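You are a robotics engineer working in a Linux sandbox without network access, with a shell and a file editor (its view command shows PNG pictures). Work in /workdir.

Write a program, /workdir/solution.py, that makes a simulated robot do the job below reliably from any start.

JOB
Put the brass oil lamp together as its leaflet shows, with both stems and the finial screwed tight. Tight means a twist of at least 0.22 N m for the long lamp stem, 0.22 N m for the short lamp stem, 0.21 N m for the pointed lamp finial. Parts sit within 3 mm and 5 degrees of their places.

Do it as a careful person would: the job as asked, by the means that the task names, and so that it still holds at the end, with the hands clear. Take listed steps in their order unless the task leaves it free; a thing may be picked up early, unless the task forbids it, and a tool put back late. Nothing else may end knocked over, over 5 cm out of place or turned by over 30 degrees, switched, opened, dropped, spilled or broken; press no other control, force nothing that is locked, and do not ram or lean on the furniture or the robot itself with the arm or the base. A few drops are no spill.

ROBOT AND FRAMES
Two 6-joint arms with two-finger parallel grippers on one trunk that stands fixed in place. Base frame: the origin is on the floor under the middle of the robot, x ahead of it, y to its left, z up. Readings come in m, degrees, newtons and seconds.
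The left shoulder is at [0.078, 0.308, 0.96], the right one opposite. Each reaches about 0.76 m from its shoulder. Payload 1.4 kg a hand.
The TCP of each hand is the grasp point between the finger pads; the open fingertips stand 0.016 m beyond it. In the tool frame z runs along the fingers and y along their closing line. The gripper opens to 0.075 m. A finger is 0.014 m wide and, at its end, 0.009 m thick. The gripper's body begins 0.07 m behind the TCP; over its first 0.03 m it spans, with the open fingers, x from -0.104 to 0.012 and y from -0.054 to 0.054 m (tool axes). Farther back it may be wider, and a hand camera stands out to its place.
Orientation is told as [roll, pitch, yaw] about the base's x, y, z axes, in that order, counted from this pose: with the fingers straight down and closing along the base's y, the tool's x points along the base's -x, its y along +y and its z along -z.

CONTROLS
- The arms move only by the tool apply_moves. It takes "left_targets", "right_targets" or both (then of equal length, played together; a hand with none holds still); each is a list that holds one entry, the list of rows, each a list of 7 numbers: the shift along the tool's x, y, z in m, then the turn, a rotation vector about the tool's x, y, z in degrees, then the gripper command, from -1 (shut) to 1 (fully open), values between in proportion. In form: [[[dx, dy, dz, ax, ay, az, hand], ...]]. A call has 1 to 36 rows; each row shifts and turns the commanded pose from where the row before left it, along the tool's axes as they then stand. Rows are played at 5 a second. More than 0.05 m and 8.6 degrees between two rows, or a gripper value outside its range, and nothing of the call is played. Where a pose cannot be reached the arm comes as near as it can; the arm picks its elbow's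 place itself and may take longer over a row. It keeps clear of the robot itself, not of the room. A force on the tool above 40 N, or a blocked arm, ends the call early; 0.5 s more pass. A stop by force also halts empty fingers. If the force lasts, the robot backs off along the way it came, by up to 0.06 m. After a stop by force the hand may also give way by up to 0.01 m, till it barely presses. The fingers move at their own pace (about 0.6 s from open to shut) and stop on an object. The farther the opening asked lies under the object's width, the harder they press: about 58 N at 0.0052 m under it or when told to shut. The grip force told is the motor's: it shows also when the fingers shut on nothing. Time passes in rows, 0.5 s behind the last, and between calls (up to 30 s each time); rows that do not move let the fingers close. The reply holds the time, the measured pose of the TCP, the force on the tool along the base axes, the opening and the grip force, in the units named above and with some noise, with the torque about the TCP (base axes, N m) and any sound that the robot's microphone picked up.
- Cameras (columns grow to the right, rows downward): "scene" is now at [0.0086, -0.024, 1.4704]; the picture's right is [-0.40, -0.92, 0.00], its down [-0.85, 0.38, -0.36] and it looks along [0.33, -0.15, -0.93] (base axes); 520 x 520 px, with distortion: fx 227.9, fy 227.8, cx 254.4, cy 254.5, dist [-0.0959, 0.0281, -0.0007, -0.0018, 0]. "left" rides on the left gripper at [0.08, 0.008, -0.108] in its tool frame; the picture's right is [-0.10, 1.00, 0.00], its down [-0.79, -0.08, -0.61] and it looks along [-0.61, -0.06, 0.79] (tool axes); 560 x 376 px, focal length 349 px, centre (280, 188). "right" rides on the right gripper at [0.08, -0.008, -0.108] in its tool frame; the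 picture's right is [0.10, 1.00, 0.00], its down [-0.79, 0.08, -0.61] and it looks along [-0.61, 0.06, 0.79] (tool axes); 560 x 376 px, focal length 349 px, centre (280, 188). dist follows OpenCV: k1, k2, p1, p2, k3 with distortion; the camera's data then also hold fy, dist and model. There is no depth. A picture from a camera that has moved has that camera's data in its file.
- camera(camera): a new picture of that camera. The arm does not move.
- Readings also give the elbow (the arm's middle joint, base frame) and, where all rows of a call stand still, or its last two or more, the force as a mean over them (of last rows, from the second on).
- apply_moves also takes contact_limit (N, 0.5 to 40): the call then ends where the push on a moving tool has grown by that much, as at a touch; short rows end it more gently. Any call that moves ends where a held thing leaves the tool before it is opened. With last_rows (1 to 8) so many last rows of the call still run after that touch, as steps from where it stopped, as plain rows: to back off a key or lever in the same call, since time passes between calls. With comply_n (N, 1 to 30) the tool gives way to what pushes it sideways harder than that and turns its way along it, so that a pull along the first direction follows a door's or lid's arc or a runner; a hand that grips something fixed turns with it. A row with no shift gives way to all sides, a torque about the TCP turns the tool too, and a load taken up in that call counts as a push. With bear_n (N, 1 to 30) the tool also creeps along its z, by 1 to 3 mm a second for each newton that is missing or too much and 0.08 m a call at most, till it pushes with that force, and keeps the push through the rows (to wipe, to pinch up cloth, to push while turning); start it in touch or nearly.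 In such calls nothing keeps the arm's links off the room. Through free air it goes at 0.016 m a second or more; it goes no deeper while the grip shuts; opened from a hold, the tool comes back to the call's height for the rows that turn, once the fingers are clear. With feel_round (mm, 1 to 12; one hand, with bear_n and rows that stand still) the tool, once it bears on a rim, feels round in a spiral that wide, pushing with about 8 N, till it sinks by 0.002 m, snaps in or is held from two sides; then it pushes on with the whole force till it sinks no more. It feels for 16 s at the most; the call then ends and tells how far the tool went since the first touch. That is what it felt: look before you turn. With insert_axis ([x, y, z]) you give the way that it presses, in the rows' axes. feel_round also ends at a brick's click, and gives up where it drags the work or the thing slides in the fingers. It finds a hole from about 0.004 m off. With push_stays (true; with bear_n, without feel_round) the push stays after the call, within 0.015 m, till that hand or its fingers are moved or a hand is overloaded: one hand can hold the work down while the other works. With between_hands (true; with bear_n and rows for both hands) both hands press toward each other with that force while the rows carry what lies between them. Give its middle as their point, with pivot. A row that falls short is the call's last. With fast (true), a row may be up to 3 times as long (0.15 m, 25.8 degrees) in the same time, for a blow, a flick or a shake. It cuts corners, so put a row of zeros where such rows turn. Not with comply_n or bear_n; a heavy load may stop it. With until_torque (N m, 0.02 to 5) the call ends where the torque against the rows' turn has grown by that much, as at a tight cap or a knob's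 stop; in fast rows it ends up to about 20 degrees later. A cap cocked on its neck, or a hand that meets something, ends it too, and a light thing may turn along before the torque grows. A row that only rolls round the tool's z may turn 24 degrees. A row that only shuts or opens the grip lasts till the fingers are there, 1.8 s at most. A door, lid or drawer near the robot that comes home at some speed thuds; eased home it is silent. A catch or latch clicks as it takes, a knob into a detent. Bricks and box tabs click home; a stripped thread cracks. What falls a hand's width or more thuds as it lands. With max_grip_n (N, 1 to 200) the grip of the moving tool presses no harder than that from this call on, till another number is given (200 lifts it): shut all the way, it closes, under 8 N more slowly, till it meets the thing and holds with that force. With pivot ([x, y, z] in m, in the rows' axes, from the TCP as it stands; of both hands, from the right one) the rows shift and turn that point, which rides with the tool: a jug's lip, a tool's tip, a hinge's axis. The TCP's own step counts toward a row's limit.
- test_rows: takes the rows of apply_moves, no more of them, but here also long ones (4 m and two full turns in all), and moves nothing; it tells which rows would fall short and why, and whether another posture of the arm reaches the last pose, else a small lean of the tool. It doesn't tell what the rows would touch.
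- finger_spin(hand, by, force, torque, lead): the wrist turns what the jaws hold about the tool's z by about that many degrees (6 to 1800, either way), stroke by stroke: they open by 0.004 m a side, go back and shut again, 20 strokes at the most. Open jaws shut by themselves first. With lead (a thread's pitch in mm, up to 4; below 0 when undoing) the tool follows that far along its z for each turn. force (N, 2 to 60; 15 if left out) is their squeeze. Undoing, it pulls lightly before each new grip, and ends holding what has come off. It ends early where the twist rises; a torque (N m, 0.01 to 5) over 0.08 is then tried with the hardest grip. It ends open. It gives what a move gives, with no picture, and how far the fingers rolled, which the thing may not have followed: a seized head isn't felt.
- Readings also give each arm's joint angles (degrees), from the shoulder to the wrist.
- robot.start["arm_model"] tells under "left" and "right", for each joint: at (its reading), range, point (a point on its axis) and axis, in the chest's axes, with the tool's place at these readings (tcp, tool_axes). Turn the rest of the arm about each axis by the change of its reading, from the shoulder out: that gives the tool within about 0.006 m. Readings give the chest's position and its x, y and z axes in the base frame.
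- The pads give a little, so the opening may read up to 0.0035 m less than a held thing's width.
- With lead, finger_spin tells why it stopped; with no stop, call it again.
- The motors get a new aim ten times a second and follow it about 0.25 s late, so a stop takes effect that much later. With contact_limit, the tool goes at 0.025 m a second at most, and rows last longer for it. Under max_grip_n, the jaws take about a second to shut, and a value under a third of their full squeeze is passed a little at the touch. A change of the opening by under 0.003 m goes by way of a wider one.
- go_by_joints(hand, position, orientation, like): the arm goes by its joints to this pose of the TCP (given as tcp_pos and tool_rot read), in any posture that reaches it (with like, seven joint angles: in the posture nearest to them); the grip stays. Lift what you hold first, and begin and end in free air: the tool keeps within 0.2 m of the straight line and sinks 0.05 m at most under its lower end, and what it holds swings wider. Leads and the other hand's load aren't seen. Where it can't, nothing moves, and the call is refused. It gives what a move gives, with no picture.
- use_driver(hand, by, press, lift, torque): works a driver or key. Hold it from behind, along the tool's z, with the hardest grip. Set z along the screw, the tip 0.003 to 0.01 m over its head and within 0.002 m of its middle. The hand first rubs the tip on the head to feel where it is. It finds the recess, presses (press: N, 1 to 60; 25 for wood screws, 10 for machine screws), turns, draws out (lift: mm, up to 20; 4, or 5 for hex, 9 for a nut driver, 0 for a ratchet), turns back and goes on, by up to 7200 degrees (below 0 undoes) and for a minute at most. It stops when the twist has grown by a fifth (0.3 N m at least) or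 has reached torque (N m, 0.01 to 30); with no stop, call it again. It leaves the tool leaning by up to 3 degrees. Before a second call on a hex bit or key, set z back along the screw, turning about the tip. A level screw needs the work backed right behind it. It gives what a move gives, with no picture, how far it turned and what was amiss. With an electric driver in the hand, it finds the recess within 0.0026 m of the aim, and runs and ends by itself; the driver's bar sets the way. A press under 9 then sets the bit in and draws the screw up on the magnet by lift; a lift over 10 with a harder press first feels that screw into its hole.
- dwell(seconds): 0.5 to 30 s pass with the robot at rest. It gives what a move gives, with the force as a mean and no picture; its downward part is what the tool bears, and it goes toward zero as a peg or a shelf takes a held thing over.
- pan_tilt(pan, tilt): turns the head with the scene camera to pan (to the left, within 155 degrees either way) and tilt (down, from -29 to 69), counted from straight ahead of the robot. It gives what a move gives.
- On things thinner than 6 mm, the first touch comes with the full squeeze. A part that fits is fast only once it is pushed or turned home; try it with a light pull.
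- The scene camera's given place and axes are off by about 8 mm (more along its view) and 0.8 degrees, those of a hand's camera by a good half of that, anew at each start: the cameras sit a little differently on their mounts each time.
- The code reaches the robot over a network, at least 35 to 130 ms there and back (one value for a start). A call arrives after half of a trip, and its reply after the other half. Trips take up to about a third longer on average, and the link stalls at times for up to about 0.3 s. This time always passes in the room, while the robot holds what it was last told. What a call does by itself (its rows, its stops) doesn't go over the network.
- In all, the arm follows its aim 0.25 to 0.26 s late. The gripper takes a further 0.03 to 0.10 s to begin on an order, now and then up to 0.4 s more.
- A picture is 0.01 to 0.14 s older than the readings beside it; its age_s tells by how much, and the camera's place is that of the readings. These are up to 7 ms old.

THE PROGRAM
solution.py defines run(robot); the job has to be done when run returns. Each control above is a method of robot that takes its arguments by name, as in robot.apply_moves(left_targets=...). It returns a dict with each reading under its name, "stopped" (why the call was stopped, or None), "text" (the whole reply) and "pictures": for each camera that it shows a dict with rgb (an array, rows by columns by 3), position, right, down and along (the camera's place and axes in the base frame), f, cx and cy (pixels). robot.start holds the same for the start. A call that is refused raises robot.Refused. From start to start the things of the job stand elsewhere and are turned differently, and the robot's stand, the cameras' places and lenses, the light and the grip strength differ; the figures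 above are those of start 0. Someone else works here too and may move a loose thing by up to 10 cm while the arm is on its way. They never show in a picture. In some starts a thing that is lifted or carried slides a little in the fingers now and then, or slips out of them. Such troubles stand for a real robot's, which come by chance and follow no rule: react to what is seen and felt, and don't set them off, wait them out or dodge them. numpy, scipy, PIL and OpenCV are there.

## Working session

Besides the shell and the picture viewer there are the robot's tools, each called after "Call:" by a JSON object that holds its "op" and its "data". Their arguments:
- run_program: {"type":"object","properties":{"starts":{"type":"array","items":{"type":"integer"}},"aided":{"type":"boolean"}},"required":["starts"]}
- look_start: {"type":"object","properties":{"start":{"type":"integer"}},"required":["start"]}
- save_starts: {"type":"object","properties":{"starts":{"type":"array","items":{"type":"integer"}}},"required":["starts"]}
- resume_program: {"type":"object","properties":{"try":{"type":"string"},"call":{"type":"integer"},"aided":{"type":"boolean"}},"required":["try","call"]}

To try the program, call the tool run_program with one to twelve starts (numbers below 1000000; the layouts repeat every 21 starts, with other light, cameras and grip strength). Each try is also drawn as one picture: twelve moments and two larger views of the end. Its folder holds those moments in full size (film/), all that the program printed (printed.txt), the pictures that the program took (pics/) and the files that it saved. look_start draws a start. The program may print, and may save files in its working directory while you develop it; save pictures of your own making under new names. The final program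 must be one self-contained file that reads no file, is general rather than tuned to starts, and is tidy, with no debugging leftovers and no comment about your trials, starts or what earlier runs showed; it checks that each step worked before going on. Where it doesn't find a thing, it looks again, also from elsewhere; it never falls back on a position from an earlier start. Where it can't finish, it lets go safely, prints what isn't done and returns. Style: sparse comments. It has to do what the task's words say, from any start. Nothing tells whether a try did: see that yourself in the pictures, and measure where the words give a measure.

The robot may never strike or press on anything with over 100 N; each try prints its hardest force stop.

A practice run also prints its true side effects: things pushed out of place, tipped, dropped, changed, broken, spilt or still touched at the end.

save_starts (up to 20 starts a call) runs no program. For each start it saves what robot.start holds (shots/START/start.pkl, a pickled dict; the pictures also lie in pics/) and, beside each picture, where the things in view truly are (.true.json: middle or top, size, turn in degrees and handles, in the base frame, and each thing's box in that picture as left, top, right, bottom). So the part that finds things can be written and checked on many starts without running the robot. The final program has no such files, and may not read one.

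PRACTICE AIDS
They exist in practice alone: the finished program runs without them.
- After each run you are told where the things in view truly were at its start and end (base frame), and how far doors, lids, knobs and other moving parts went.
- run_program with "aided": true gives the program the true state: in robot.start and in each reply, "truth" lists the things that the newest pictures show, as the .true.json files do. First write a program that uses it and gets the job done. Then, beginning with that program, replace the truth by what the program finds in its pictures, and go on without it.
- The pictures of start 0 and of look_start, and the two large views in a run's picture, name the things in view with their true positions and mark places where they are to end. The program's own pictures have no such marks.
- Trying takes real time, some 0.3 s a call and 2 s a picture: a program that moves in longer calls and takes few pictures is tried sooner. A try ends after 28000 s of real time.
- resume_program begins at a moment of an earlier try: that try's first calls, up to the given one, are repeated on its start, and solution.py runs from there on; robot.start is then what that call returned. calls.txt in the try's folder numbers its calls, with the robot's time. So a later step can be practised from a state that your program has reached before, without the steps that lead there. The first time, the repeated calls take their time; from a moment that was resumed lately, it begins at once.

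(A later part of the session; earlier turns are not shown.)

```bash
cd /workdir/dev; cat vision.py shapes.py motion.py
```

```text
from contextlib import suppress
from functools import cache

import cv2
import numpy as np
from scipy import ndimage
from scipy.sparse.csgraph import dijkstra
from scipy.spatial import distance
from scipy.spatial.transform import Rotation

UP = np.array([0.0, 0.0, 1.0])
BRASS_DENSITY = 8500


def unit(v):
    v = np.asarray(v, float)
    return v / np.maximum(np.linalg.norm(v, axis=-1, keepdims=True), 1e-12)


def turn(rotvec):
    return Rotation.from_rotvec(rotvec).as_matrix()


def frame(axis, side):
    """Axes with z along axis and x toward side."""
    x = side - axis * (side @ axis)
    if np.linalg.norm(x) < 1e-6:
        x = np.cross(axis, [0.6, 0.8, 0.1])
    x = unit(x)
    return np.column_stack([x, np.cross(axis, x), axis])


def rotvec(R):
    return Rotation.from_matrix(R).as_rotvec()


def angle(a, b):
    return np.degrees(np.arccos(np.clip(unit(a) @ unit(b), -1, 1)))


def heading(v):
    return np.degrees(np.arctan2(v[1], v[0]))


def toward(degrees):
    a = np.radians(degrees)
    return np.stack([np.cos(a), np.sin(a), 0 * a], axis=-1)


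class Shape:
    """A turned part, given by its outline (radius, height) in mm from the bottom up."""

    MARGIN = 90

    def __init__(self, name, outline, seat, grip, width, tight=0.0, spouts=0, ledge=(), droop=0, lean=60):
        self.name, self.tight, self.spouts, self.lean = name, tight, spouts / 1000, lean
        self.seat, self.grip, self.width = seat / 1000, grip / 1000, width / 1000
        self.ledge = [size / 1000 for size in ledge]
        pts = np.array(outline, float) / 1000
        self.rh = np.vstack([[0, pts[0, 1]], pts, [0, pts[-1, 1]]])
        self.radius = max(pts[:, 0].max(), self.spouts)
        self.height = pts[-1, 1]
        self.middle = self.seat / 2
        (r0, h0), (r1, h1) = self.rh[:-1].T, self.rh[1:].T
        self.mass = BRASS_DENSITY * np.pi / 3 * np.sum((r0 * r0 + r0 * r1 + r1 * r1) * (h1 - h0))
        self.wobble = 0.4 * np.degrees(np.arctan2(pts[0, 0], self.middle))
        self.rests = [UP] + ([] if ledge else list(unit(toward(np.arange(0, 360, 15)) - np.radians(droop) * UP)))
        solid = self.rh * 1000
        if spouts:
            solid[solid[:, 0] == solid[:, 0].max(), 0] = spouts
        free = np.ones((int(self.height * 1000) + 2 * self.MARGIN, int(self.radius * 1000) + self.MARGIN), np.uint8)
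        cv2.fillPoly(free, [np.round(solid + [0, self.MARGIN]).astype(np.int32)], 0)
        self.gaps = cv2.distanceTransform(free, cv2.DIST_L2, 5) / 1000

    def resting(self, spot, axis=UP):
        """The part at rest with its middle over a spot on the table."""
        rise = -np.min(self.rh[:, 1] * axis[2] - self.rh[:, 0] * np.hypot(*axis[:2]))
        return Body(self, spot + rise * UP - self.middle * axis * [1, 1, 0], axis)

    def contour(self, eye, step):
        """Points and tangents where the view from eye = (distance, height) grazes the part."""
        a, b = self.rh[:-1], self.rh[1:]
        d = b - a
        across = d[:, 1] * eye[0]
        across = np.where(np.abs(across) < 1e-12, 1e-12, across)
        c = (d[:, 1] * a[:, 0] + d[:, 0] * (eye[1] - a[:, 1])) / across
        phi = np.arccos(np.clip(c, -1, 1))
        out = []
        for k in range(len(d)):
            length = np.hypot(*d[k])
            if abs(c[k]) < 1 and length > 0.8 * step:
                n = max(1, int(length / step))
                s = (np.arange(n) + 0.5) / n
                out.append(np.c_[a[k] + s[:, None] * d[k], np.full(n, phi[k]), np.tile([*d[k] / length, 0], (n, 1))])
            if k and d[k - 1, 0] * d[k, 1] - d[k - 1, 1] * d[k, 0] > 0:
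                n = int(a[k, 0] * abs(phi[k] - phi[k - 1]) / step + 0.5)
                if n:
                    s = (np.arange(n) + 0.5) / n
                    out.append(np.c_[np.tile(a[k], (n, 1)), phi[k - 1] + s * (phi[k] - phi[k - 1]),
                                     np.tile([0, 0, 1], (n, 1))])
        if not out:
            return np.zeros((0, 3)), np.zeros((0, 3))
        out = np.vstack(out)
        out = np.vstack([out, out * [1, 1, -1, 1, 1, 1]])
        r, h, phi, dr, dh, arc = out.T
        cs, sn = np.cos(phi), np.sin(phi)
        return np.c_[r * cs, r * sn, h], np.c_[dr * cs - arc * sn, dr * sn + arc * cs, dh]


class Body:
    """A shape at a place: base is the middle of its underside."""

    def __init__(self, shape, base, axis=UP):
        self.shape, self.base, self.axis = shape, np.array(base, float), unit(axis)

    @property
    def upright(self):
        return self.axis[2] > 0.9

    @property
    def axes(self):
        """The axes in which headings round the part count; for a lying one, heading 0 is downward."""
        return frame(self.axis, toward(0) if self.upright else -UP)

    def at(self, height):
        return self.base + self.axis * height

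    def skin(self):
        """Points all over the part's surface."""
        rh = self.shape.rh
        way = np.r_[0, np.cumsum(np.linalg.norm(np.diff(rh, axis=0), axis=1))]
        s = np.arange(0, way[-1], 0.012)
        rings = np.r_[np.c_[np.interp(s, way, rh[:, 0]), np.interp(s, way, rh[:, 1])],
                      [[self.shape.radius, rh[rh[:, 0].argmax(), 1]], rh[1], rh[-1]]]
        local = np.vstack([r * toward(np.linspace(0, 360, int(r * 450) + 1, endpoint=False)) + h * UP for r, h in rings])
        return self.base + local @ self.axes.T

    def gap(self, points):
        """Distances of points from the part."""
        d = points - self.base
        h = d @ self.axis
        row, column = h * 1000 + Shape.MARGIN, np.sqrt(np.maximum(np.sum(d * d, axis=-1) - h * h, 0)) * 1000
        i, j = (np.clip(k, 0, n - 1) for k, n in zip((row, column), self.shape.gaps.shape))
        return self.shape.gaps[(i + 0.5).astype(int), (j + 0.5).astype(int)] + np.hypot(row - i, column - j) / 1000


class View:
    """A picture with its camera's pose and a map of how brassy each pixel is."""

    RING = np.c_[np.cos(np.arange(40) * np.pi / 20), np.sin(np.arange(40) * np.pi / 20)]

    def __init__(self, pic):
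        self.rgb = pic['rgb'].astype(np.float32)
        self.h, self.w = self.rgb.shape[:2]
        self.eye = np.array(pic['position'], float)
        self.R = Rotation.from_matrix(np.array([pic['right'], pic['down'], pic['along']]).T).as_matrix()
        self.f = float(pic['f'])
        self.K = np.array([[self.f, 0, pic['cx'] - 0.5], [0, pic.get('fy', self.f), pic['cy'] - 0.5], [0, 0, 1]])
        self.dist = np.array(pic['dist'], float) if 'dist' in pic else None
        red, green, blue = cv2.split(cv2.GaussianBlur(self.rgb, (0, 0), 0.6))
        ratio = np.log((np.minimum(red, green) + 4) / (blue + 4))
        self.brass = np.clip((ratio - np.percentile(ratio, 35) - 0.15) / 0.5, 0, 1).astype(np.float32)
        self.tone = np.sqrt(cv2.GaussianBlur(self.rgb, (0, 0), 0.5) + 20)
        self.hidden = np.zeros((self.h, self.w), np.uint8)
        self.jaws = None

    def project(self, points):
        c = (np.atleast_2d(points) - self.eye) @ self.R
        xy = c[:, :2] / np.maximum(c[:, 2:], 0.01)
        if self.dist is not None:
            k1, k2, p1, p2, k3 = self.dist
            x, y = xy.T
            r2 = x * x + y * y
            g = 1 + r2 * (k1 + r2 * (k2 + r2 * k3))
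            xy = np.c_[x * g + 2 * p1 * x * y + p2 * (r2 + 2 * x * x), y * g + p1 * (r2 + 2 * y * y) + 2 * p2 * x * y]
        return xy * np.diag(self.K)[:2] + self.K[:2, 2]

    def rays(self, pixels):
        xy = cv2.undistortPoints(np.array(pixels, float).reshape(-1, 1, 2), self.K, self.dist).reshape(-1, 2)
        return unit(np.c_[xy, np.ones(len(xy))] @ self.R.T)

    def on_level(self, pixels, z):
        rays = self.rays(pixels)
        return self.eye + rays * (z - self.eye[2]) / np.minimum(rays[:, 2:], -1e-3)

    def inside(self, pixels, margin=0):
        u, v = pixels[..., 0], pixels[..., 1]
        return (u >= margin) & (v >= margin) & (u <= self.w - 1 - margin) & (v <= self.h - 1 - margin)

    def sample(self, image, pixels):
        pixels = pixels.astype(np.float32)
        return cv2.remap(image, pixels[..., 0], pixels[..., 1], cv2.INTER_LINEAR, borderMode=cv2.BORDER_REPLICATE)

    def mask(self, bodies):
        image = np.zeros((self.h, self.w), np.uint8)
        for body in bodies:
            rh = body.shape.rh[1:-1]
            ring = self.RING @ frame(body.axis, self.eye - body.base)[:, :2].T
            pts = (body.base + rh[:, None, 1:] * body.axis + rh[:, None, :1] * ring).reshape(-1, 3)
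            ahead = (pts - self.eye) @ self.R[:, 2] > 0.02
            px = np.round(np.clip(self.project(pts), -3000, 3000) * 16).astype(np.int32)
            for k in range(len(rh) - 1):
                pair = slice(k * len(ring), (k + 2) * len(ring))
                if ahead[pair].any():
                    cv2.fillConvexPoly(image, cv2.convexHull(px[pair][ahead[pair]]), 1, cv2.LINE_8, 4)
        return image

    def best_cover(self, evidence, bodies, reach):
        """The most evidence that the bodies cover when shifted in the picture, their area, and that shift."""
        mask = self.mask(bodies)
        x, y, w, h = cv2.boundingRect(mask)
        if not w:
            return 0, 0, np.zeros(2)
        padded = cv2.copyMakeBorder(evidence, *[int(reach[1])] * 2, *[int(reach[0])] * 2, cv2.BORDER_CONSTANT)
        template = cv2.GaussianBlur(mask.astype(np.float32), (0, 0), 0.9)[y:y + h, x:x + w]
        template = np.clip((template - 0.6) / 0.35, 0, 1)
        gains = cv2.matchTemplate(padded[y:y + h + 2 * reach[1], x:x + w + 2 * reach[0]], template, cv2.TM_CCORR)
        _, gain, _, spot = cv2.minMaxLoc(gains + np.sum(template * (1 - template)))
        return gain, template.sum(), spot - reach

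    def spout_turn(self, body, axes):
        """Five times the angle at which the dish's first spout points."""
        a = np.arange(120) * np.pi / 60
        ring = np.c_[np.cos(a), np.sin(a)] @ axes[:, :2].T * (body.shape.spouts - 0.005)
        px = self.project(body.at(0.0165) + ring)
        brass = self.sample(self.brass, px[None])[0] * self.inside(px)
        return np.angle(np.sum((brass - np.convolve(np.tile(brass, 3), np.ones(24) / 24, 'same')[120:240])
                               * np.exp(5j * a)))

    def outline(self, body, cover, step=2.5):
        """Points of the body's silhouette that border on no modelled brass, with pixels and outward normals."""
        axes = frame(body.axis, self.eye - body.base)
        eye = (self.eye - body.base) @ axes
        depth = np.linalg.norm(self.eye - body.at(body.shape.middle))
        pts, tangents = body.shape.contour((eye[0], eye[2]), step * depth / self.f)
        if body.shape.spouts and len(pts):
            spout = np.cos(5 * np.arctan2(pts[:, 1], pts[:, 0]) - self.spout_turn(body, axes)) > 0.1
            keep = ~spout | (np.hypot(pts[:, 0], pts[:, 1]) < 0.033)
            pts, tangents = pts[keep], tangents[keep]
        if not len(pts):
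            return pts, np.zeros((0, 2)), np.zeros((0, 2))
        pts, tangents = body.base + pts @ axes.T, tangents @ axes.T
        px = self.project(pts)
        along = unit(self.project(pts + 1e-4 * tangents) - px)
        normals = np.c_[along[:, 1], -along[:, 0]]
        probes = np.round(px[:, None] + np.array([-2.0, 2.0])[None, :, None] * normals[:, None]).astype(int)
        ok = self.inside(px, 4) & ((pts - self.eye) @ self.R[:, 2] > 0.03)
        probes[~ok] = 0
        filled = cover[probes[..., 1], probes[..., 0]]
        normals[filled[:, 1] > 0] *= -1
        ok &= filled[:, 0] != filled[:, 1]
        hidden = self.hidden[probes[..., 1], probes[..., 0]]
        ok &= (hidden < 2).all(axis=1)
        if self.jaws is not None:
            middle, across, half = self.jaws
            ok &= (hidden < 1).all(axis=1) | (np.abs((pts - middle) @ across) < half - 0.002)
        return pts[ok], px[ok], normals[ok]

    def edges(self, px, normals, reach, dark=False):
        """Offsets along the normals to the nearest border of brass or of a dark thing, and whether there is one."""
        s = np.arange(-reach - 2.5, reach + 2.6, 0.5)
        line = px[:, None] + s[None, :, None] * normals[:, None]
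        side = np.c_[normals[:, 1], -normals[:, 0]][:, None] * 0.8
        tone = sum(self.sample(self.tone, line + k * side) for k in (-1, 0, 1)) / 3
        change = tone[:, 5:-3] - tone[:, 3:-5]
        if dark:
            slope = change.sum(axis=2)
            score = (slope * (slope > 0.6))[:, 1:-1]
        else:
            slope = np.linalg.norm(change, axis=2)
            brass = self.sample(self.brass, line)
            drop = brass[:, :-10] - brass[:, 10:]
            score = np.sqrt(slope[:, 1:-1]) * drop * (drop > 0.25) * (1 - brass[:, 10:])
        s = s[5:-5]
        score *= (slope[:, 1:-1] >= slope[:, :-2]) & (slope[:, 1:-1] >= slope[:, 2:]) & self.inside(line[:, 5:-5], 2)
        score /= 1 + (s / reach) ** 2
        best = score.argmax(axis=1)
        rows = np.arange(len(px))
        left, mid, right = (slope[rows, best + k] for k in range(3))
        shift = 0.25 * (left - right) / np.minimum(left - 2 * mid + right, -1e-6)
        return s[best] + np.clip(shift, -0.25, 0.25) + (0 if dark else 0.3), score[rows, best] > 0.1

    def slopes(self, pts, px, normals):
        """How far each point moves along its normal, in pixels, for a twist about the origin."""
        ray = self.rays(px)
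        m = unit(np.cross(ray, self.rays(px + np.c_[normals[:, 1], -normals[:, 0]])))
        m /= (np.sum(m * self.rays(px + normals), axis=1) * np.linalg.norm(pts - self.eye, axis=1))[:, None]
        return np.c_[m, np.cross(pts, m)]

    def best_shift(self, px, normals, reach):
        """The shift in the picture that lays an outline best round brass."""
        step = max(1.5, reach / 14)
        grid = np.arange(-reach, reach + 0.1, step / 1.5)
        shifts = np.stack(np.meshgrid(grid, grid), axis=-1).reshape(-1, 1, 2)
        some = slice(None, None, len(px) // 200 + 1)
        brass = cv2.GaussianBlur(self.brass, (0, 0), step / 2)
        within, beyond = (self.sample(brass, px[some] + k * step * normals[some] + shifts) for k in (-1, 1))
        score = np.mean(within * (1 - beyond), axis=1) - 0.05 * np.sum(shifts[:, 0] ** 2, axis=1) / reach ** 2
        return shifts[score.argmax(), 0]
from vision import *

FOOT = Shape('lamp foot', [(65.7, 0), (65.7, 6.9), (63.3, 9.5), (57, 10), (56.5, 15), (53.8, 17.4), (39.2, 23.3),
                           (26.6, 29.5), (20.9, 35.9), (17, 41), (21.5, 41.4), (21.5, 45.5), (3.9, 45.5), (3.9, 84),
                           (2.4, 86)], seat=46, grip=46, width=43)
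DRIP = Shape('drip dish', [(45.8, 0), (56.8, 3.8), (68, 9.7), (68, 11.9), (66, 11.9), (46, 3), (15.3, 3), (15.3, 26.8),
                           (13.7, 28)], seat=28, grip=23, width=30, ledge=(55, 7))
LONG = Shape('long stem', [(17.2, 0), (17.2, 12.5), (11.8, 16.3), (13.5, 34), (15.2, 38.7), (13.4, 43.3), (12, 64.2),
                           (17, 70.3), (17, 77.8), (3.9, 77.8), (3.9, 118.3), (2.6, 120)],
             seat=78, grip=73, width=34, tight=0.22, lean=35)
BEAD = Shape('bead', [(17, 0), (23.7, 5.4), (25.5, 9), (25.5, 19.8), (22.7, 23.6), (15.4, 30)],
             seat=30, grip=21, width=50)
SHORT = Shape('short stem', [(17.3, 0), (17.3, 12.4), (11.8, 16.3), (13.5, 21.7), (15.3, 25.8), (13.5, 30),
                             (12.1, 38.2), (16.9, 44), (16.9, 51.7), (3.9, 51.7), (3.9, 92.1), (2.4, 94)],
              seat=52, grip=47, width=34, tight=0.22, lean=45)
OIL = Shape('oil dish', [(31.7, 0), (38.7, 6.7), (45.8, 14.2), (45.8, 17.1), (43, 17.1), (29, 3), (15.2, 3),
                         (15.2, 28.6), (14.4, 30)], seat=30, grip=26, width=30, spouts=55.5, ledge=(33, 7))
FINIAL = Shape('finial', [(16.2, 0), (16.2, 11.9), (8.1, 18.5), (12.9, 26), (14.7, 30.6), (13.6, 34.8), (5.3, 50.7),
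                          (1, 64)], seat=64, grip=20, width=31, tight=0.21, droop=4.5)
LEAFLET_ORDER = [FOOT, DRIP, LONG, BEAD, SHORT, OIL, FINIAL]
from shapes import *

TOOL_DOWN = np.diag([-1.0, 1.0, -1.0])
TOOL_AHEAD = np.array([[0.0, 0, 1], [0, 1, 0], [-1, 0, 0]])
WRIST = np.array([-0.044, 0.0, -0.1663])
UPPER_ARM, FOREARM, WRIST_LINK, SHOULDER_OUT, FOREARM_BEND = 0.264, 0.2522, 0.074, 0.02, 76.24
FULL_OPENING, LEAST_BEND, GIVE = 0.075, np.radians(16), 0.01


def attitude(yaw, lean, roll=0.0):
    """Tool axes with the fingers leaning from straight down toward the heading yaw."""
    angles = np.stack(np.broadcast_arrays(-np.asarray(roll), -np.asarray(lean), yaw), axis=-1)
    R = Rotation.from_euler('zyz', angles.reshape(-1, 3), degrees=True).as_matrix()
    return R.reshape(*angles.shape, 3) @ TOOL_DOWN


def between(start, end, step=0.025, turn_step=7.5):
    """Poses on the straight way from one pose to another, the first left out."""
    (p0, R0), (p1, R1) = start, end
    w = rotvec(R1 @ R0.T)
    n = int(max(np.linalg.norm(p1 - p0) / step, np.degrees(np.linalg.norm(w)) / turn_step)) + 1
    s = np.arange(1, n + 1)[:, None] / n
    return p0 + s * (p1 - p0), turn(s * w) @ R0


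def dot(a, b):
    return np.sum(a * b, axis=-1)


class Chain:
    """An arm's geometry. Its joints are yaw, lift, bend, flex, swing and roll, in radians."""

    MASSES = np.triu(np.ones((6, 5)), -1) * [1.2, 1.0, 0.45, 0.4, 0.7]

    def __init__(self, model, chest):
        self.base = np.array([*model['point'][0][:2], 0.0]) + chest
        side = np.sign(model['axis'][0][2])
        limits = np.array(model['range'], float)[[0, 1, 3, 4, 5, 6]].T
        limits = (limits - [0, 0, 90 - FOREARM_BEND, FOREARM_BEND - 90, 90, 0]) * [side, 1, 1, 1, -side, side]
        self.low, self.high = np.radians(np.sort(limits, axis=0))

    def inverse(self, p, R):
        """Joints for a pose, and by how much the arm is short of it."""
        wrist = p + R @ WRIST - self.base
        yaw = np.arctan2(wrist[..., 1], wrist[..., 0])
        out = toward(np.degrees(yaw))
        side = np.cross(UP, out)
        along = R[..., 2]
        pitch = np.arctan2(-along[..., 2], dot(along, out))
        swing = np.arcsin(np.clip(dot(along, side), -1, 1))
        roll = np.arctan2(dot(R[..., 0], side), dot(R[..., 1], side))
        far = dot(wrist, out) - SHOULDER_OUT - WRIST_LINK * np.cos(pitch)
        high = wrist[..., 2] + WRIST_LINK * np.sin(pitch)
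        span = np.hypot(far, high)
        bend = np.arccos(np.clip((span ** 2 - UPPER_ARM ** 2 - FOREARM ** 2) / (2 * UPPER_ARM * FOREARM), -1, 1))
        lift = np.arctan2(far, high) - np.arctan2(FOREARM * np.sin(bend), UPPER_ARM + FOREARM * np.cos(bend))
        joints = np.stack([yaw, lift, bend, pitch + np.pi / 2 - lift - bend, swing, roll], axis=-1)
        return joints, span - UPPER_ARM - FOREARM

    def forward(self, joints):
        """The tool's pose, and each joint's place and axis."""
        yaw, lift, bend, flex, swing, roll = np.moveaxis(joints, -1, 0)[..., None]
        out = toward(np.degrees(yaw[..., 0]))
        side = np.cross(UP, out)
        upper, fore, link = (np.sin(a) * out + np.cos(a) * UP for a in (lift, lift + bend, lift + bend + flex))
        points = self.base + np.cumsum(np.stack(
            [0 * out, SHOULDER_OUT * out, UPPER_ARM * upper, FOREARM * fore, WRIST_LINK * link, 0 * out], -2), axis=-2)
        normal = np.cross(link, side)
        z = np.cos(swing) * link + np.sin(swing) * side
        y = np.cos(roll) * np.cross(normal, z) + np.sin(roll) * normal
        R = np.stack([np.cross(y, z), y, z], axis=-1)
        return points[..., 5, :] - R @ WRIST, R, points, np.stack([0 * out + UP, side, side, side, normal, z], -2)

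    def loads(self, joints, payload):
        """The torque of gravity about each joint."""
        p, R, points, axes = self.forward(joints)
        centres = np.concatenate([(points[..., 1:5, :] + points[..., 2:, :]) / 2,
                                  (p + R @ [-0.03, 0, -0.09])[..., None, :]], axis=-2)
        levers = (self.MASSES @ centres + payload * p[..., None, :]
                  - (self.MASSES.sum(axis=1)[:, None] + payload) * points)
        return dot(axes, np.cross(levers, -9.81 * UP))
```

```bash
cd /workdir/dev; cat track.py hands.py
```

```text
from motion import *

# The edge of one finger as its hand's camera sees it, from the outer base round the tip; y counts from the pad.
FINGER = np.array([(9.6, 27.1, -69.5), (7.7, 6.6, -15.3), (6.7, 2.3, 13.2), (5.3, 0, 13.5), (-7.3, 0, 13),
                   (-44, 0, -40.7)]) / 1000
RAIL = np.array([(10, -80, -63), (10, 80, -63), (10, 80, -100), (10, -80, -100)]) / 1000
FINGER_BALLS = np.array([(3, 2.5, 11, 3.5), (-4, 2.5, 11, 3.5), (3, 3.5, 3, 4), (-7, 3.5, 3, 4), (2, 4.5, -7, 5),
                         (-12, 4.5, -7, 5), (1, 6, -18, 6), (-18, 6, -18, 6), (0, 9, -31, 9), (-26, 8, -31, 8),
                         (-2, 12, -48, 12), (-40, 11, -48, 11), (-2, 15, -63, 12), (-70, 12, -62, 12)]) / 1000
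BODY_BALLS = np.array([(x, y, -80, 18) for x in (-88, -48, -5) for y in (-38, 0, 38)]
                      + [(-44, 0, z, 32) for z in (-115, -150, -185)]
                      + [(x, 0, -108, 10) for x in (10, 32, 54)]) / 1000
CAMERA_BALL = 0.024


class Estimate:
    """All that is uncertain, with its covariance."""

    def __init__(self):
        self.x, self.P = np.zeros(0), np.zeros((0, 0))

    def add(self, sigma):
        slot = np.arange(len(sigma)) + len(self.x)
        self.x, self.P = np.r_[self.x, np.zeros(len(slot))], np.pad(self.P, (0, len(slot)))
        self.reset(slot, sigma)
        return slot

    def reset(self, slot, sigma):
        self.x[slot] = self.P[slot] = self.P[:, slot] = 0
        self.loosen(slot, sigma)

    def loosen(self, slot, sigma):
        self.P[slot, slot] += np.square(sigma)

    def step(self, prior, info, J, r, weight, scale):
        """Moves x so that the residuals r + J dx shrink, sparing outliers; returns the new information."""
        dx = np.zeros(len(self.x))
        for spread in (4, 2, 1, 1):
            w = weight / (1 + ((r + J @ dx) / (spread * scale)) ** 2)
            H = J.T @ (J * w[:, None]) + info
            dx = np.linalg.solve(H, -J.T @ (w * r) - info @ (self.x - prior))
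        self.x = self.x + dx
        return H


def twists(point, axes):
    """Twists about the origin for shifts along the axes and turns about them through the point."""
    return np.block([[axes, np.cross(point, axes.T).T], [np.zeros((3, 3)), axes]])


class Frame:
    """An uncertain pose that rides on a parent."""

    def __init__(self, estimate):
        self.estimate, self.slot = estimate, estimate.add(np.ones(6))
        self.parent, self.origin, self.axes = None, np.zeros(3), np.eye(3)

    def carrier(self):
        if self.parent is None:
            return np.zeros(3), np.eye(3), np.zeros((6, len(self.estimate.x)))
        return self.parent.state()

    def attach(self, parent, p, R, shift, tilt):
        self.parent = parent
        at, axes, _ = self.carrier()
        self.origin, self.axes = (p - at) @ axes, axes.T @ R
        self.estimate.reset(self.slot, np.r_[np.ones(3) * shift, np.ones(3) * np.radians(tilt)])

    def state(self):
        """Place, axes, and the twist that each number of the estimate gives them."""
        p, R, T = self.carrier()
        x = self.estimate.x[self.slot]
        p, R = p + R @ (self.origin + self.axes @ x[:3]), R @ self.axes
        T[:, self.slot] = twists(p, R)
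        return p, R @ turn(x[3:]), T


class Part(Frame):
    """A part of the lamp; its frame lies where the fingers take it."""

    def __init__(self, estimate, shape):
        super().__init__(estimate)
        self.shape, self.axis, self.known, self.mounted = shape, UP, False, False

    def put(self, parent, body, shift, tilt):
        self.attach(parent, body.at(self.shape.grip), np.eye(3), shift, tilt)
        self.axis, self.known = body.axis, True

    def loosen(self, shift, tilt=0.0):
        self.estimate.loosen(self.slot, np.r_[np.ones(3) * shift, np.ones(3) * np.radians(tilt)])

    def body(self):
        p, R, _ = self.state()
        return Body(self.shape, p - self.shape.grip * R @ self.axis, R @ self.axis)

    @property
    def whole(self):
        """The part that stands for all that is fixed together with this one."""
        return self.parent if self.mounted else self

    @property
    def found(self):
        return self.known and (self.parent.known if isinstance(self.parent, Part) else True)


class Limb:
    """An arm as it truly stands: its readings corrected for joint offsets, sag and the place of its stand."""

    SAG = np.radians([0, 0.03, 0.15, 0.22, 0.28, 0])

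    def __init__(self, start, name, estimate):
        self.name, self.estimate = name, estimate
        model = start['arm_model'][name]
        self.chain = Chain(model, np.array(start['chest position']))
        self.offsets = estimate.add(np.radians([1.0, 1.0, 1.3, 2.5, 2.5, 3.5]))
        self.play = estimate.add(np.ones(6))
        self.sag = estimate.add(np.radians([0.001, 0.03, 0.06, 0.12, 0.15, 0.001]))
        self.stand = estimate.add([0.008, 0.006, 0.005, 0.008, 0.016, 0.0002])
        self.held, self.camera_fitted = None, False
        self.note(start)
        view = View(start['pictures'][name])
        axes = Rotation.from_matrix(np.array(model['tool_axes']).T).as_matrix()
        self.mount = (view.eye - start[name + '_tcp_pos']) @ axes, axes.T @ view.R
        self.camera = Frame(estimate)
        p, R = self.pose()
        self.camera.attach(self, p + R @ self.mount[0], R @ self.mount[1], 0.005, 0.45)

    @property
    def payload(self):
        return 0.8 * self.held.shape.mass if self.held else 0.0

    def note(self, reply):
        self.reading = {key[len(self.name) + 1:]: np.array(value, float) for key, value in reply.items()
                        if key.startswith(self.name + '_')}
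        self.opening = float(self.reading['opening'])
        R = Rotation.from_euler('xyz', self.reading['tool_rot'], degrees=True).as_matrix() @ TOOL_DOWN
        self.joints = self.chain.inverse(self.reading['tcp_pos'], R)[0]

    def note_view(self, view):
        R = view.R @ self.mount[1].T
        self.joints = self.chain.inverse(view.eye - R @ self.mount[0], R)[0]
        self.estimate.reset(self.play, np.radians([0.08, 0.06, 0.08] + [0.2 if self.held else 0.1] * 3))

    def errors(self, joints):
        x = self.estimate.x
        return x[self.offsets] + x[self.play] + (self.SAG + x[self.sag]) * self.chain.loads(joints, self.payload)

    def truly(self, joints):
        """The true pose of the tool and the joints' places and axes, at these readings."""
        p, R, points, axes = self.chain.forward(joints + self.errors(joints))
        x, base = self.estimate.x[self.stand], self.chain.base
        tilt = turn(x[3:])
        return (p - base) @ tilt.T + base + x[:3], tilt @ R, (points - base) @ tilt.T + base + x[:3], axes @ tilt.T

    def pose(self):
        return self.truly(self.joints)[:2]

    def solve(self, p, R):
        """The readings at which the tool truly has this pose, and their least distance in degrees from a limit."""
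        x, base = self.estimate.x[self.stand], self.chain.base
        tilt = turn(x[3:])
        joints, short = self.chain.inverse((p - base - x[:3]) @ tilt + base, tilt.T @ R)
        joints = joints - self.errors(joints - self.errors(joints))
        slack = np.degrees(np.minimum(joints - self.chain.low, self.chain.high - joints)).min(axis=-1)
        return joints, np.minimum(slack, np.minimum(-1000 * short, np.degrees(joints[..., 2] - LEAST_BEND) - 3))

    def state(self):
        p, R, points, axes = self.truly(self.joints)
        T = np.zeros((6, len(self.estimate.x)))
        T[:, self.offsets] = T[:, self.play] = np.c_[np.cross(points, axes), axes].T
        T[:, self.sag] = T[:, self.offsets] * self.chain.loads(self.joints, self.payload)
        T[:, self.stand] = twists(self.chain.base, np.eye(3))
        return p, R, T

    def balls(self, joints, opening):
        """Centres and radii of balls that fill the fingers, the gripper and the arm."""
        p, R, points, axes = self.truly(joints)
        finger = FINGER_BALLS + [0, opening / 2, 0, 0]
        eye = self.mount[0] + self.mount[1] @ (self.estimate.x[self.camera.slot[:3]] - [0, 0, 0.004])
        tool = np.vstack([finger, finger * [1, -1, 1, 1], BODY_BALLS, [*eye, CAMERA_BALL]])
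        shoulder, elbow, knuckle, wrist = np.moveaxis(points[..., 1:5, :], -2, 0)
        motor = wrist + 0.065 * np.cross(unit(wrist - knuckle), axes[..., 1, :])
        crank = elbow + 0.058 * np.cross(unit(knuckle - elbow), axes[..., 1, :])
        links = np.stack([motor] + [knuckle + s * (crank - knuckle) for s in np.linspace(0, 1, 6)]
                         + [elbow + s * (shoulder - elbow) for s in (0, 0.25, 0.5)], axis=-2)
        centres = np.concatenate([p[..., None, :] + tool[:, :3] @ np.swapaxes(R, -1, -2), links], axis=-2)
        return centres, np.r_[tool[:, 3], [0.04] * 6, [0.05] * 4]

    def fingers(self):
        p, R = self.pose()
        return [p + ((FINGER + [0, self.opening / 2, 0]) * [1, side, 1]) @ R.T for side in (-1, 1)]
from finder import *


class Trouble(Exception):
    """A step did not work; it may be tried again."""


class NoWay(Trouble):
    """The arm cannot get to a pose."""


class Lost(Trouble):
    """A step cannot be done."""


class Arm(Limb):
    """Moves one arm through true poses."""

    def __init__(self, robot, name, estimate):
        super().__init__(robot.start, name, estimate)
        self.robot, self.aim, self.grip = robot, self.joints, 1.0
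        self.lead = np.zeros(6)
        self.calibrated = False
        side = np.sign(self.chain.base[1])
        self.home = self.chain.base + [0.12, 0.19 * side, 0.02], attitude(50 * side, 10)

    def drive(self, path, **options):
        """Plays a row for each set of joint readings; tells whether a stop that was asked for came."""
        path = path + self.lead
        path += np.maximum(LEAST_BEND - path[:, 2:3], 0) * [0, -0.49, 1, -0.51, 0, 0]
        corners = np.vstack([self.aim, np.clip(path, self.chain.low + 0.01, self.chain.high - 0.01)])
        path = np.vstack([np.linspace(a, b, int(n) + 2)[1:]
                          for a, b, n in zip(corners, corners[1:], self.paces(corners, 0.04, 8))])
        p, R = self.chain.forward(np.vstack([self.aim, path]))[:2]
        back = np.swapaxes(R[:-1], 1, 2)
        rows = np.c_[np.einsum('nij,nj->ni', back, np.diff(p, axis=0)), np.degrees(rotvec(back @ R[1:])),
                     np.full(len(path), self.grip)]
        for k in range(0, len(rows), 36):
            self.reply = self.robot.apply_moves(**{self.name + '_targets': [rows[k:k + 36].tolist()]}, **options)
            self.note(self.reply)
            self.aim = path[k:k + 36][-1]
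            if 'out of reach' in self.reply['text'] and np.ptp(p, axis=0).max() > 0.001:
                self.aim = self.joints
                raise NoWay('the arm fell short')
            if self.reply['stopped']:
                self.aim = self.joints
                if 'as far along as the tool got' in self.reply['stopped']:
                    way = np.linspace(corners[0], corners[-1], 200)
                    off = np.linalg.norm(self.chain.forward(way)[0] - self.reading['tcp_pos'], axis=1)
                    self.aim = self.aim + (1 - GIVE / max(GIVE, off.min())) * (way[off.argmin()] - self.aim)
                if 'by as much as was asked' in self.reply['stopped'] or 'by the amount asked' in self.reply['stopped']:
                    return True
                raise Trouble(self.reply['stopped'])
        return False

    def rest(self, rows=8):
        self.drive([self.aim - self.lead] * rows)

    def paces(self, corners, step, turn_step):
        """How many steps lie between each set of joint readings and the next."""
        p, R = self.chain.forward(corners)[:2]
        turns = np.maximum(np.linalg.norm(rotvec(R[1:] @ np.swapaxes(R[:-1], 1, 2)), axis=1),
                           np.abs(np.diff(corners, axis=0)).max(axis=1) / 1.5)
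        return np.maximum(np.linalg.norm(np.diff(p, axis=0), axis=1) / step, np.degrees(turns) / turn_step)

    def spaced(self, corners, step=0.03, turn_step=7.0):
        """Joint readings along straight stretches between corners, eased at both ends."""
        corners = np.array(corners)
        s = np.linspace(0, len(corners) - 1, 20 * len(corners))
        fine = np.column_stack([np.interp(s, np.arange(len(corners)), column) for column in corners.T])
        done = np.r_[0, np.cumsum(self.paces(fine, step, turn_step) + 1e-9)]
        n = int(done[-1]) + 2
        pace = np.cumsum(np.minimum(1, 0.4 * np.minimum(np.arange(n + 1) + 1, n + 1 - np.arange(n + 1))))
        return np.column_stack([np.interp(pace * done[-1] / pace[-1], done, column) for column in fine.T])

    def line(self, p, R, step=0.015, **options):
        return self.drive(self.solve(*between(self.pose(), (p, R), step, 4))[0], **options)

    def through(self, points, R):
        self.drive(self.solve(np.array(points), R)[0])

    def shift(self, by, step=0.003, **options):
        """Moves the aim from where it is, so that the push on whatever is touched stays the same."""
        p, R = self.aimed()
        shares = np.linspace(0, 1, max(5, int(np.linalg.norm(by) / step) + 2))[1:, None]
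        self.drive(self.solve(p + shares * by, R)[0], **options)

    def aimed(self):
        return self.truly(self.aim - self.lead)[:2]

    def catch_up(self):
        """In free air, takes the aim anew from the readings if the robot has changed it."""
        aimed, reached = self.chain.forward(np.array([self.aim, self.joints]))[1]
        if not self.held and np.linalg.norm(rotvec(aimed @ reached.T)) > np.radians(2.5):
            say('CATCH UP', np.degrees(self.aim - self.joints))  #dev
            self.aim = self.joints
        self.lead = np.zeros(6)

    def nudge(self, p, R):
        """Goes to a pose nearby, allowing for how far the arm has come to rest off its aim."""
        self.lead = np.clip(self.lead + 0.75 * (self.aim - self.lead - self.joints), -0.12, 0.12)
        self.drive(self.spaced([self.aim - self.lead, self.solve(p, R)[0]], 0.012, 4))

    def settle(self, p, R):
        for _ in range(4):
            if np.linalg.norm(self.pose()[0] - p) < 0.0015:
                return
            self.nudge(p, R)
        if np.linalg.norm(self.pose()[0] - p) > 0.005:
            raise NoWay('the hand does not come to its place')

    def jaws(self, opening, force=200):
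        """Opens to a width in m, or shuts on whatever is there with a force."""
        self.grip = np.clip(2 * opening / FULL_OPENING - 1, -1, 1)
        self.drive([self.aim - self.lead] * 2, max_grip_n=force)


class Room:
    """Knows what the arms must keep clear of, and finds ways round it."""

    TRUNK = 0.16, 0.42, 0.98

    def __init__(self, sight):
        self.sight, self.random = sight, np.random.default_rng(1)

    def gaps(self, arm, joints, opening, target=None, load=True, without=()):
        """The least distance between the arm with its load and anything else, for each set of joint readings."""
        centres, radii = arm.balls(joints, opening)
        fingers = np.arange(len(radii)) < 2 * len(FINGER_BALLS)
        trunk = np.max(np.where([0, 1, 0], np.abs(centres), centres) - self.TRUNK, axis=-1)
        trunk[..., -4:] = 1
        gap = np.minimum(trunk, self.sight.fixed_gap(centres)) - radii
        bodies = {part: part.body() for part in self.sight.parts
                  if part.parent and part is not arm.held and part not in without}
        for part, body in bodies.items():
            gap = np.minimum(gap, body.gap(centres) - radii + (part is target) * fingers)
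        gap = gap.min(axis=-1)
        if arm.held and load:
            p, R = arm.pose()
            skin = (arm.held.body().skin() - p) @ R
            p, R = arm.truly(joints)[:2]
            skin = p[..., None, :] + skin @ np.swapaxes(R, -1, -2)
            gap = np.minimum(gap, self.sight.fixed_gap(skin).min(axis=-1))
            for body in bodies.values():
                gap = np.minimum(gap, body.gap(skin).min(axis=-1) - 0.002)
        return gap

    def route(self, arm, goal, margin):
        """Corners of a free way from the arm's readings to the goal, or None."""
        ends = np.array([arm.joints, goal])
        end_gaps, end_places = self.gaps(arm, ends, arm.opening), arm.chain.forward(ends)[0]

        def clear(joints):
            away = np.linalg.norm(arm.chain.forward(joints)[0][:, None] - end_places, axis=2)
            return self.gaps(arm, joints, arm.opening) > np.minimum(margin, (end_gaps + 0.3 * away).min(axis=1)) - 0.006

        @cache
        def free(a, b):
            return clear(arm.spaced(nodes[[a, b]], 0.012, 5)).all()

        nodes = ends
        if free(0, 1):
            return ends
        n = 700
        blend, spread = np.clip(self.random.uniform(-0.4, 1.4, (n, 1)), 0, 1), self.random.uniform(0.15, 1, (n, 1))
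        p, R = arm.truly(ends[0] + blend * (goal - ends[0]))[:2]
        vias, slack = arm.solve(p + self.random.normal(1.1 * UP, 1, (n, 3)) * 0.13 * spread,
                                turn(self.random.normal(0, 0.25, (n, 3)) * spread) @ R)
        nodes = np.vstack([ends, vias[(slack > 2) & clear(vias)][:350]])
        cost = np.sum(((nodes[:, None] - nodes) * [1, 1, 1, 0.5, 0.5, 0.3]) ** 2, axis=2) + 0.02
        for _ in range(150):
            way, ahead = [0], dijkstra(cost, indices=1, return_predecessors=True)[1]
            while way[-1] != 1 and ahead[0] >= 0:
                way.append(ahead[way[-1]])
            blocked = [(a, b) for a, b in zip(way, way[1:]) if not free(a, b)]
            for a, b in blocked:
                cost[a, b] = cost[b, a] = np.inf
            if way[-1] == 1 and not blocked:
                corners = [0]
                while corners[-1] != 1:
                    corners.append(next(b for b in way[::-1] if free(corners[-1], b)))
                return nodes[corners]
        say('NOWAY', end_gaps * 1000, len(nodes), np.degrees(ends)); self.failed = ends, margin  #dev

    def go(self, arm, p, R):
        goal, slack = arm.solve(p, R)
        if slack < 0:
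            raise NoWay('a pose is out of reach')
        for share in (1, 0.6):
            corners = self.route(arm, goal, share * (0.025 if arm.calibrated else 0.05))
            if corners is not None:
                arm.catch_up()
                return arm.drive(arm.spaced([arm.aim, *corners[1:]]))
        raise NoWay('there is no free way for the arm')

    def retreat(self, arm):
        """Draws a hand a little way off, in the direction with the most room."""
        p, R = arm.aimed()
        ways = unit([-R[:, 2], UP - R[:, 2], UP, UP + toward(0), toward(0), toward(90), toward(-90)])
        points = p + ways[:, None] * np.linspace(0.01, 0.06, 6)[:, None]
        joints, slack = arm.solve(points, R)
        room = np.minimum(self.gaps(arm, joints, arm.opening), 0.02 + np.minimum(slack, 0) / 300)
        arm.through(points[np.argmax(room.mean(axis=1) + room.min(axis=1))], R)
```

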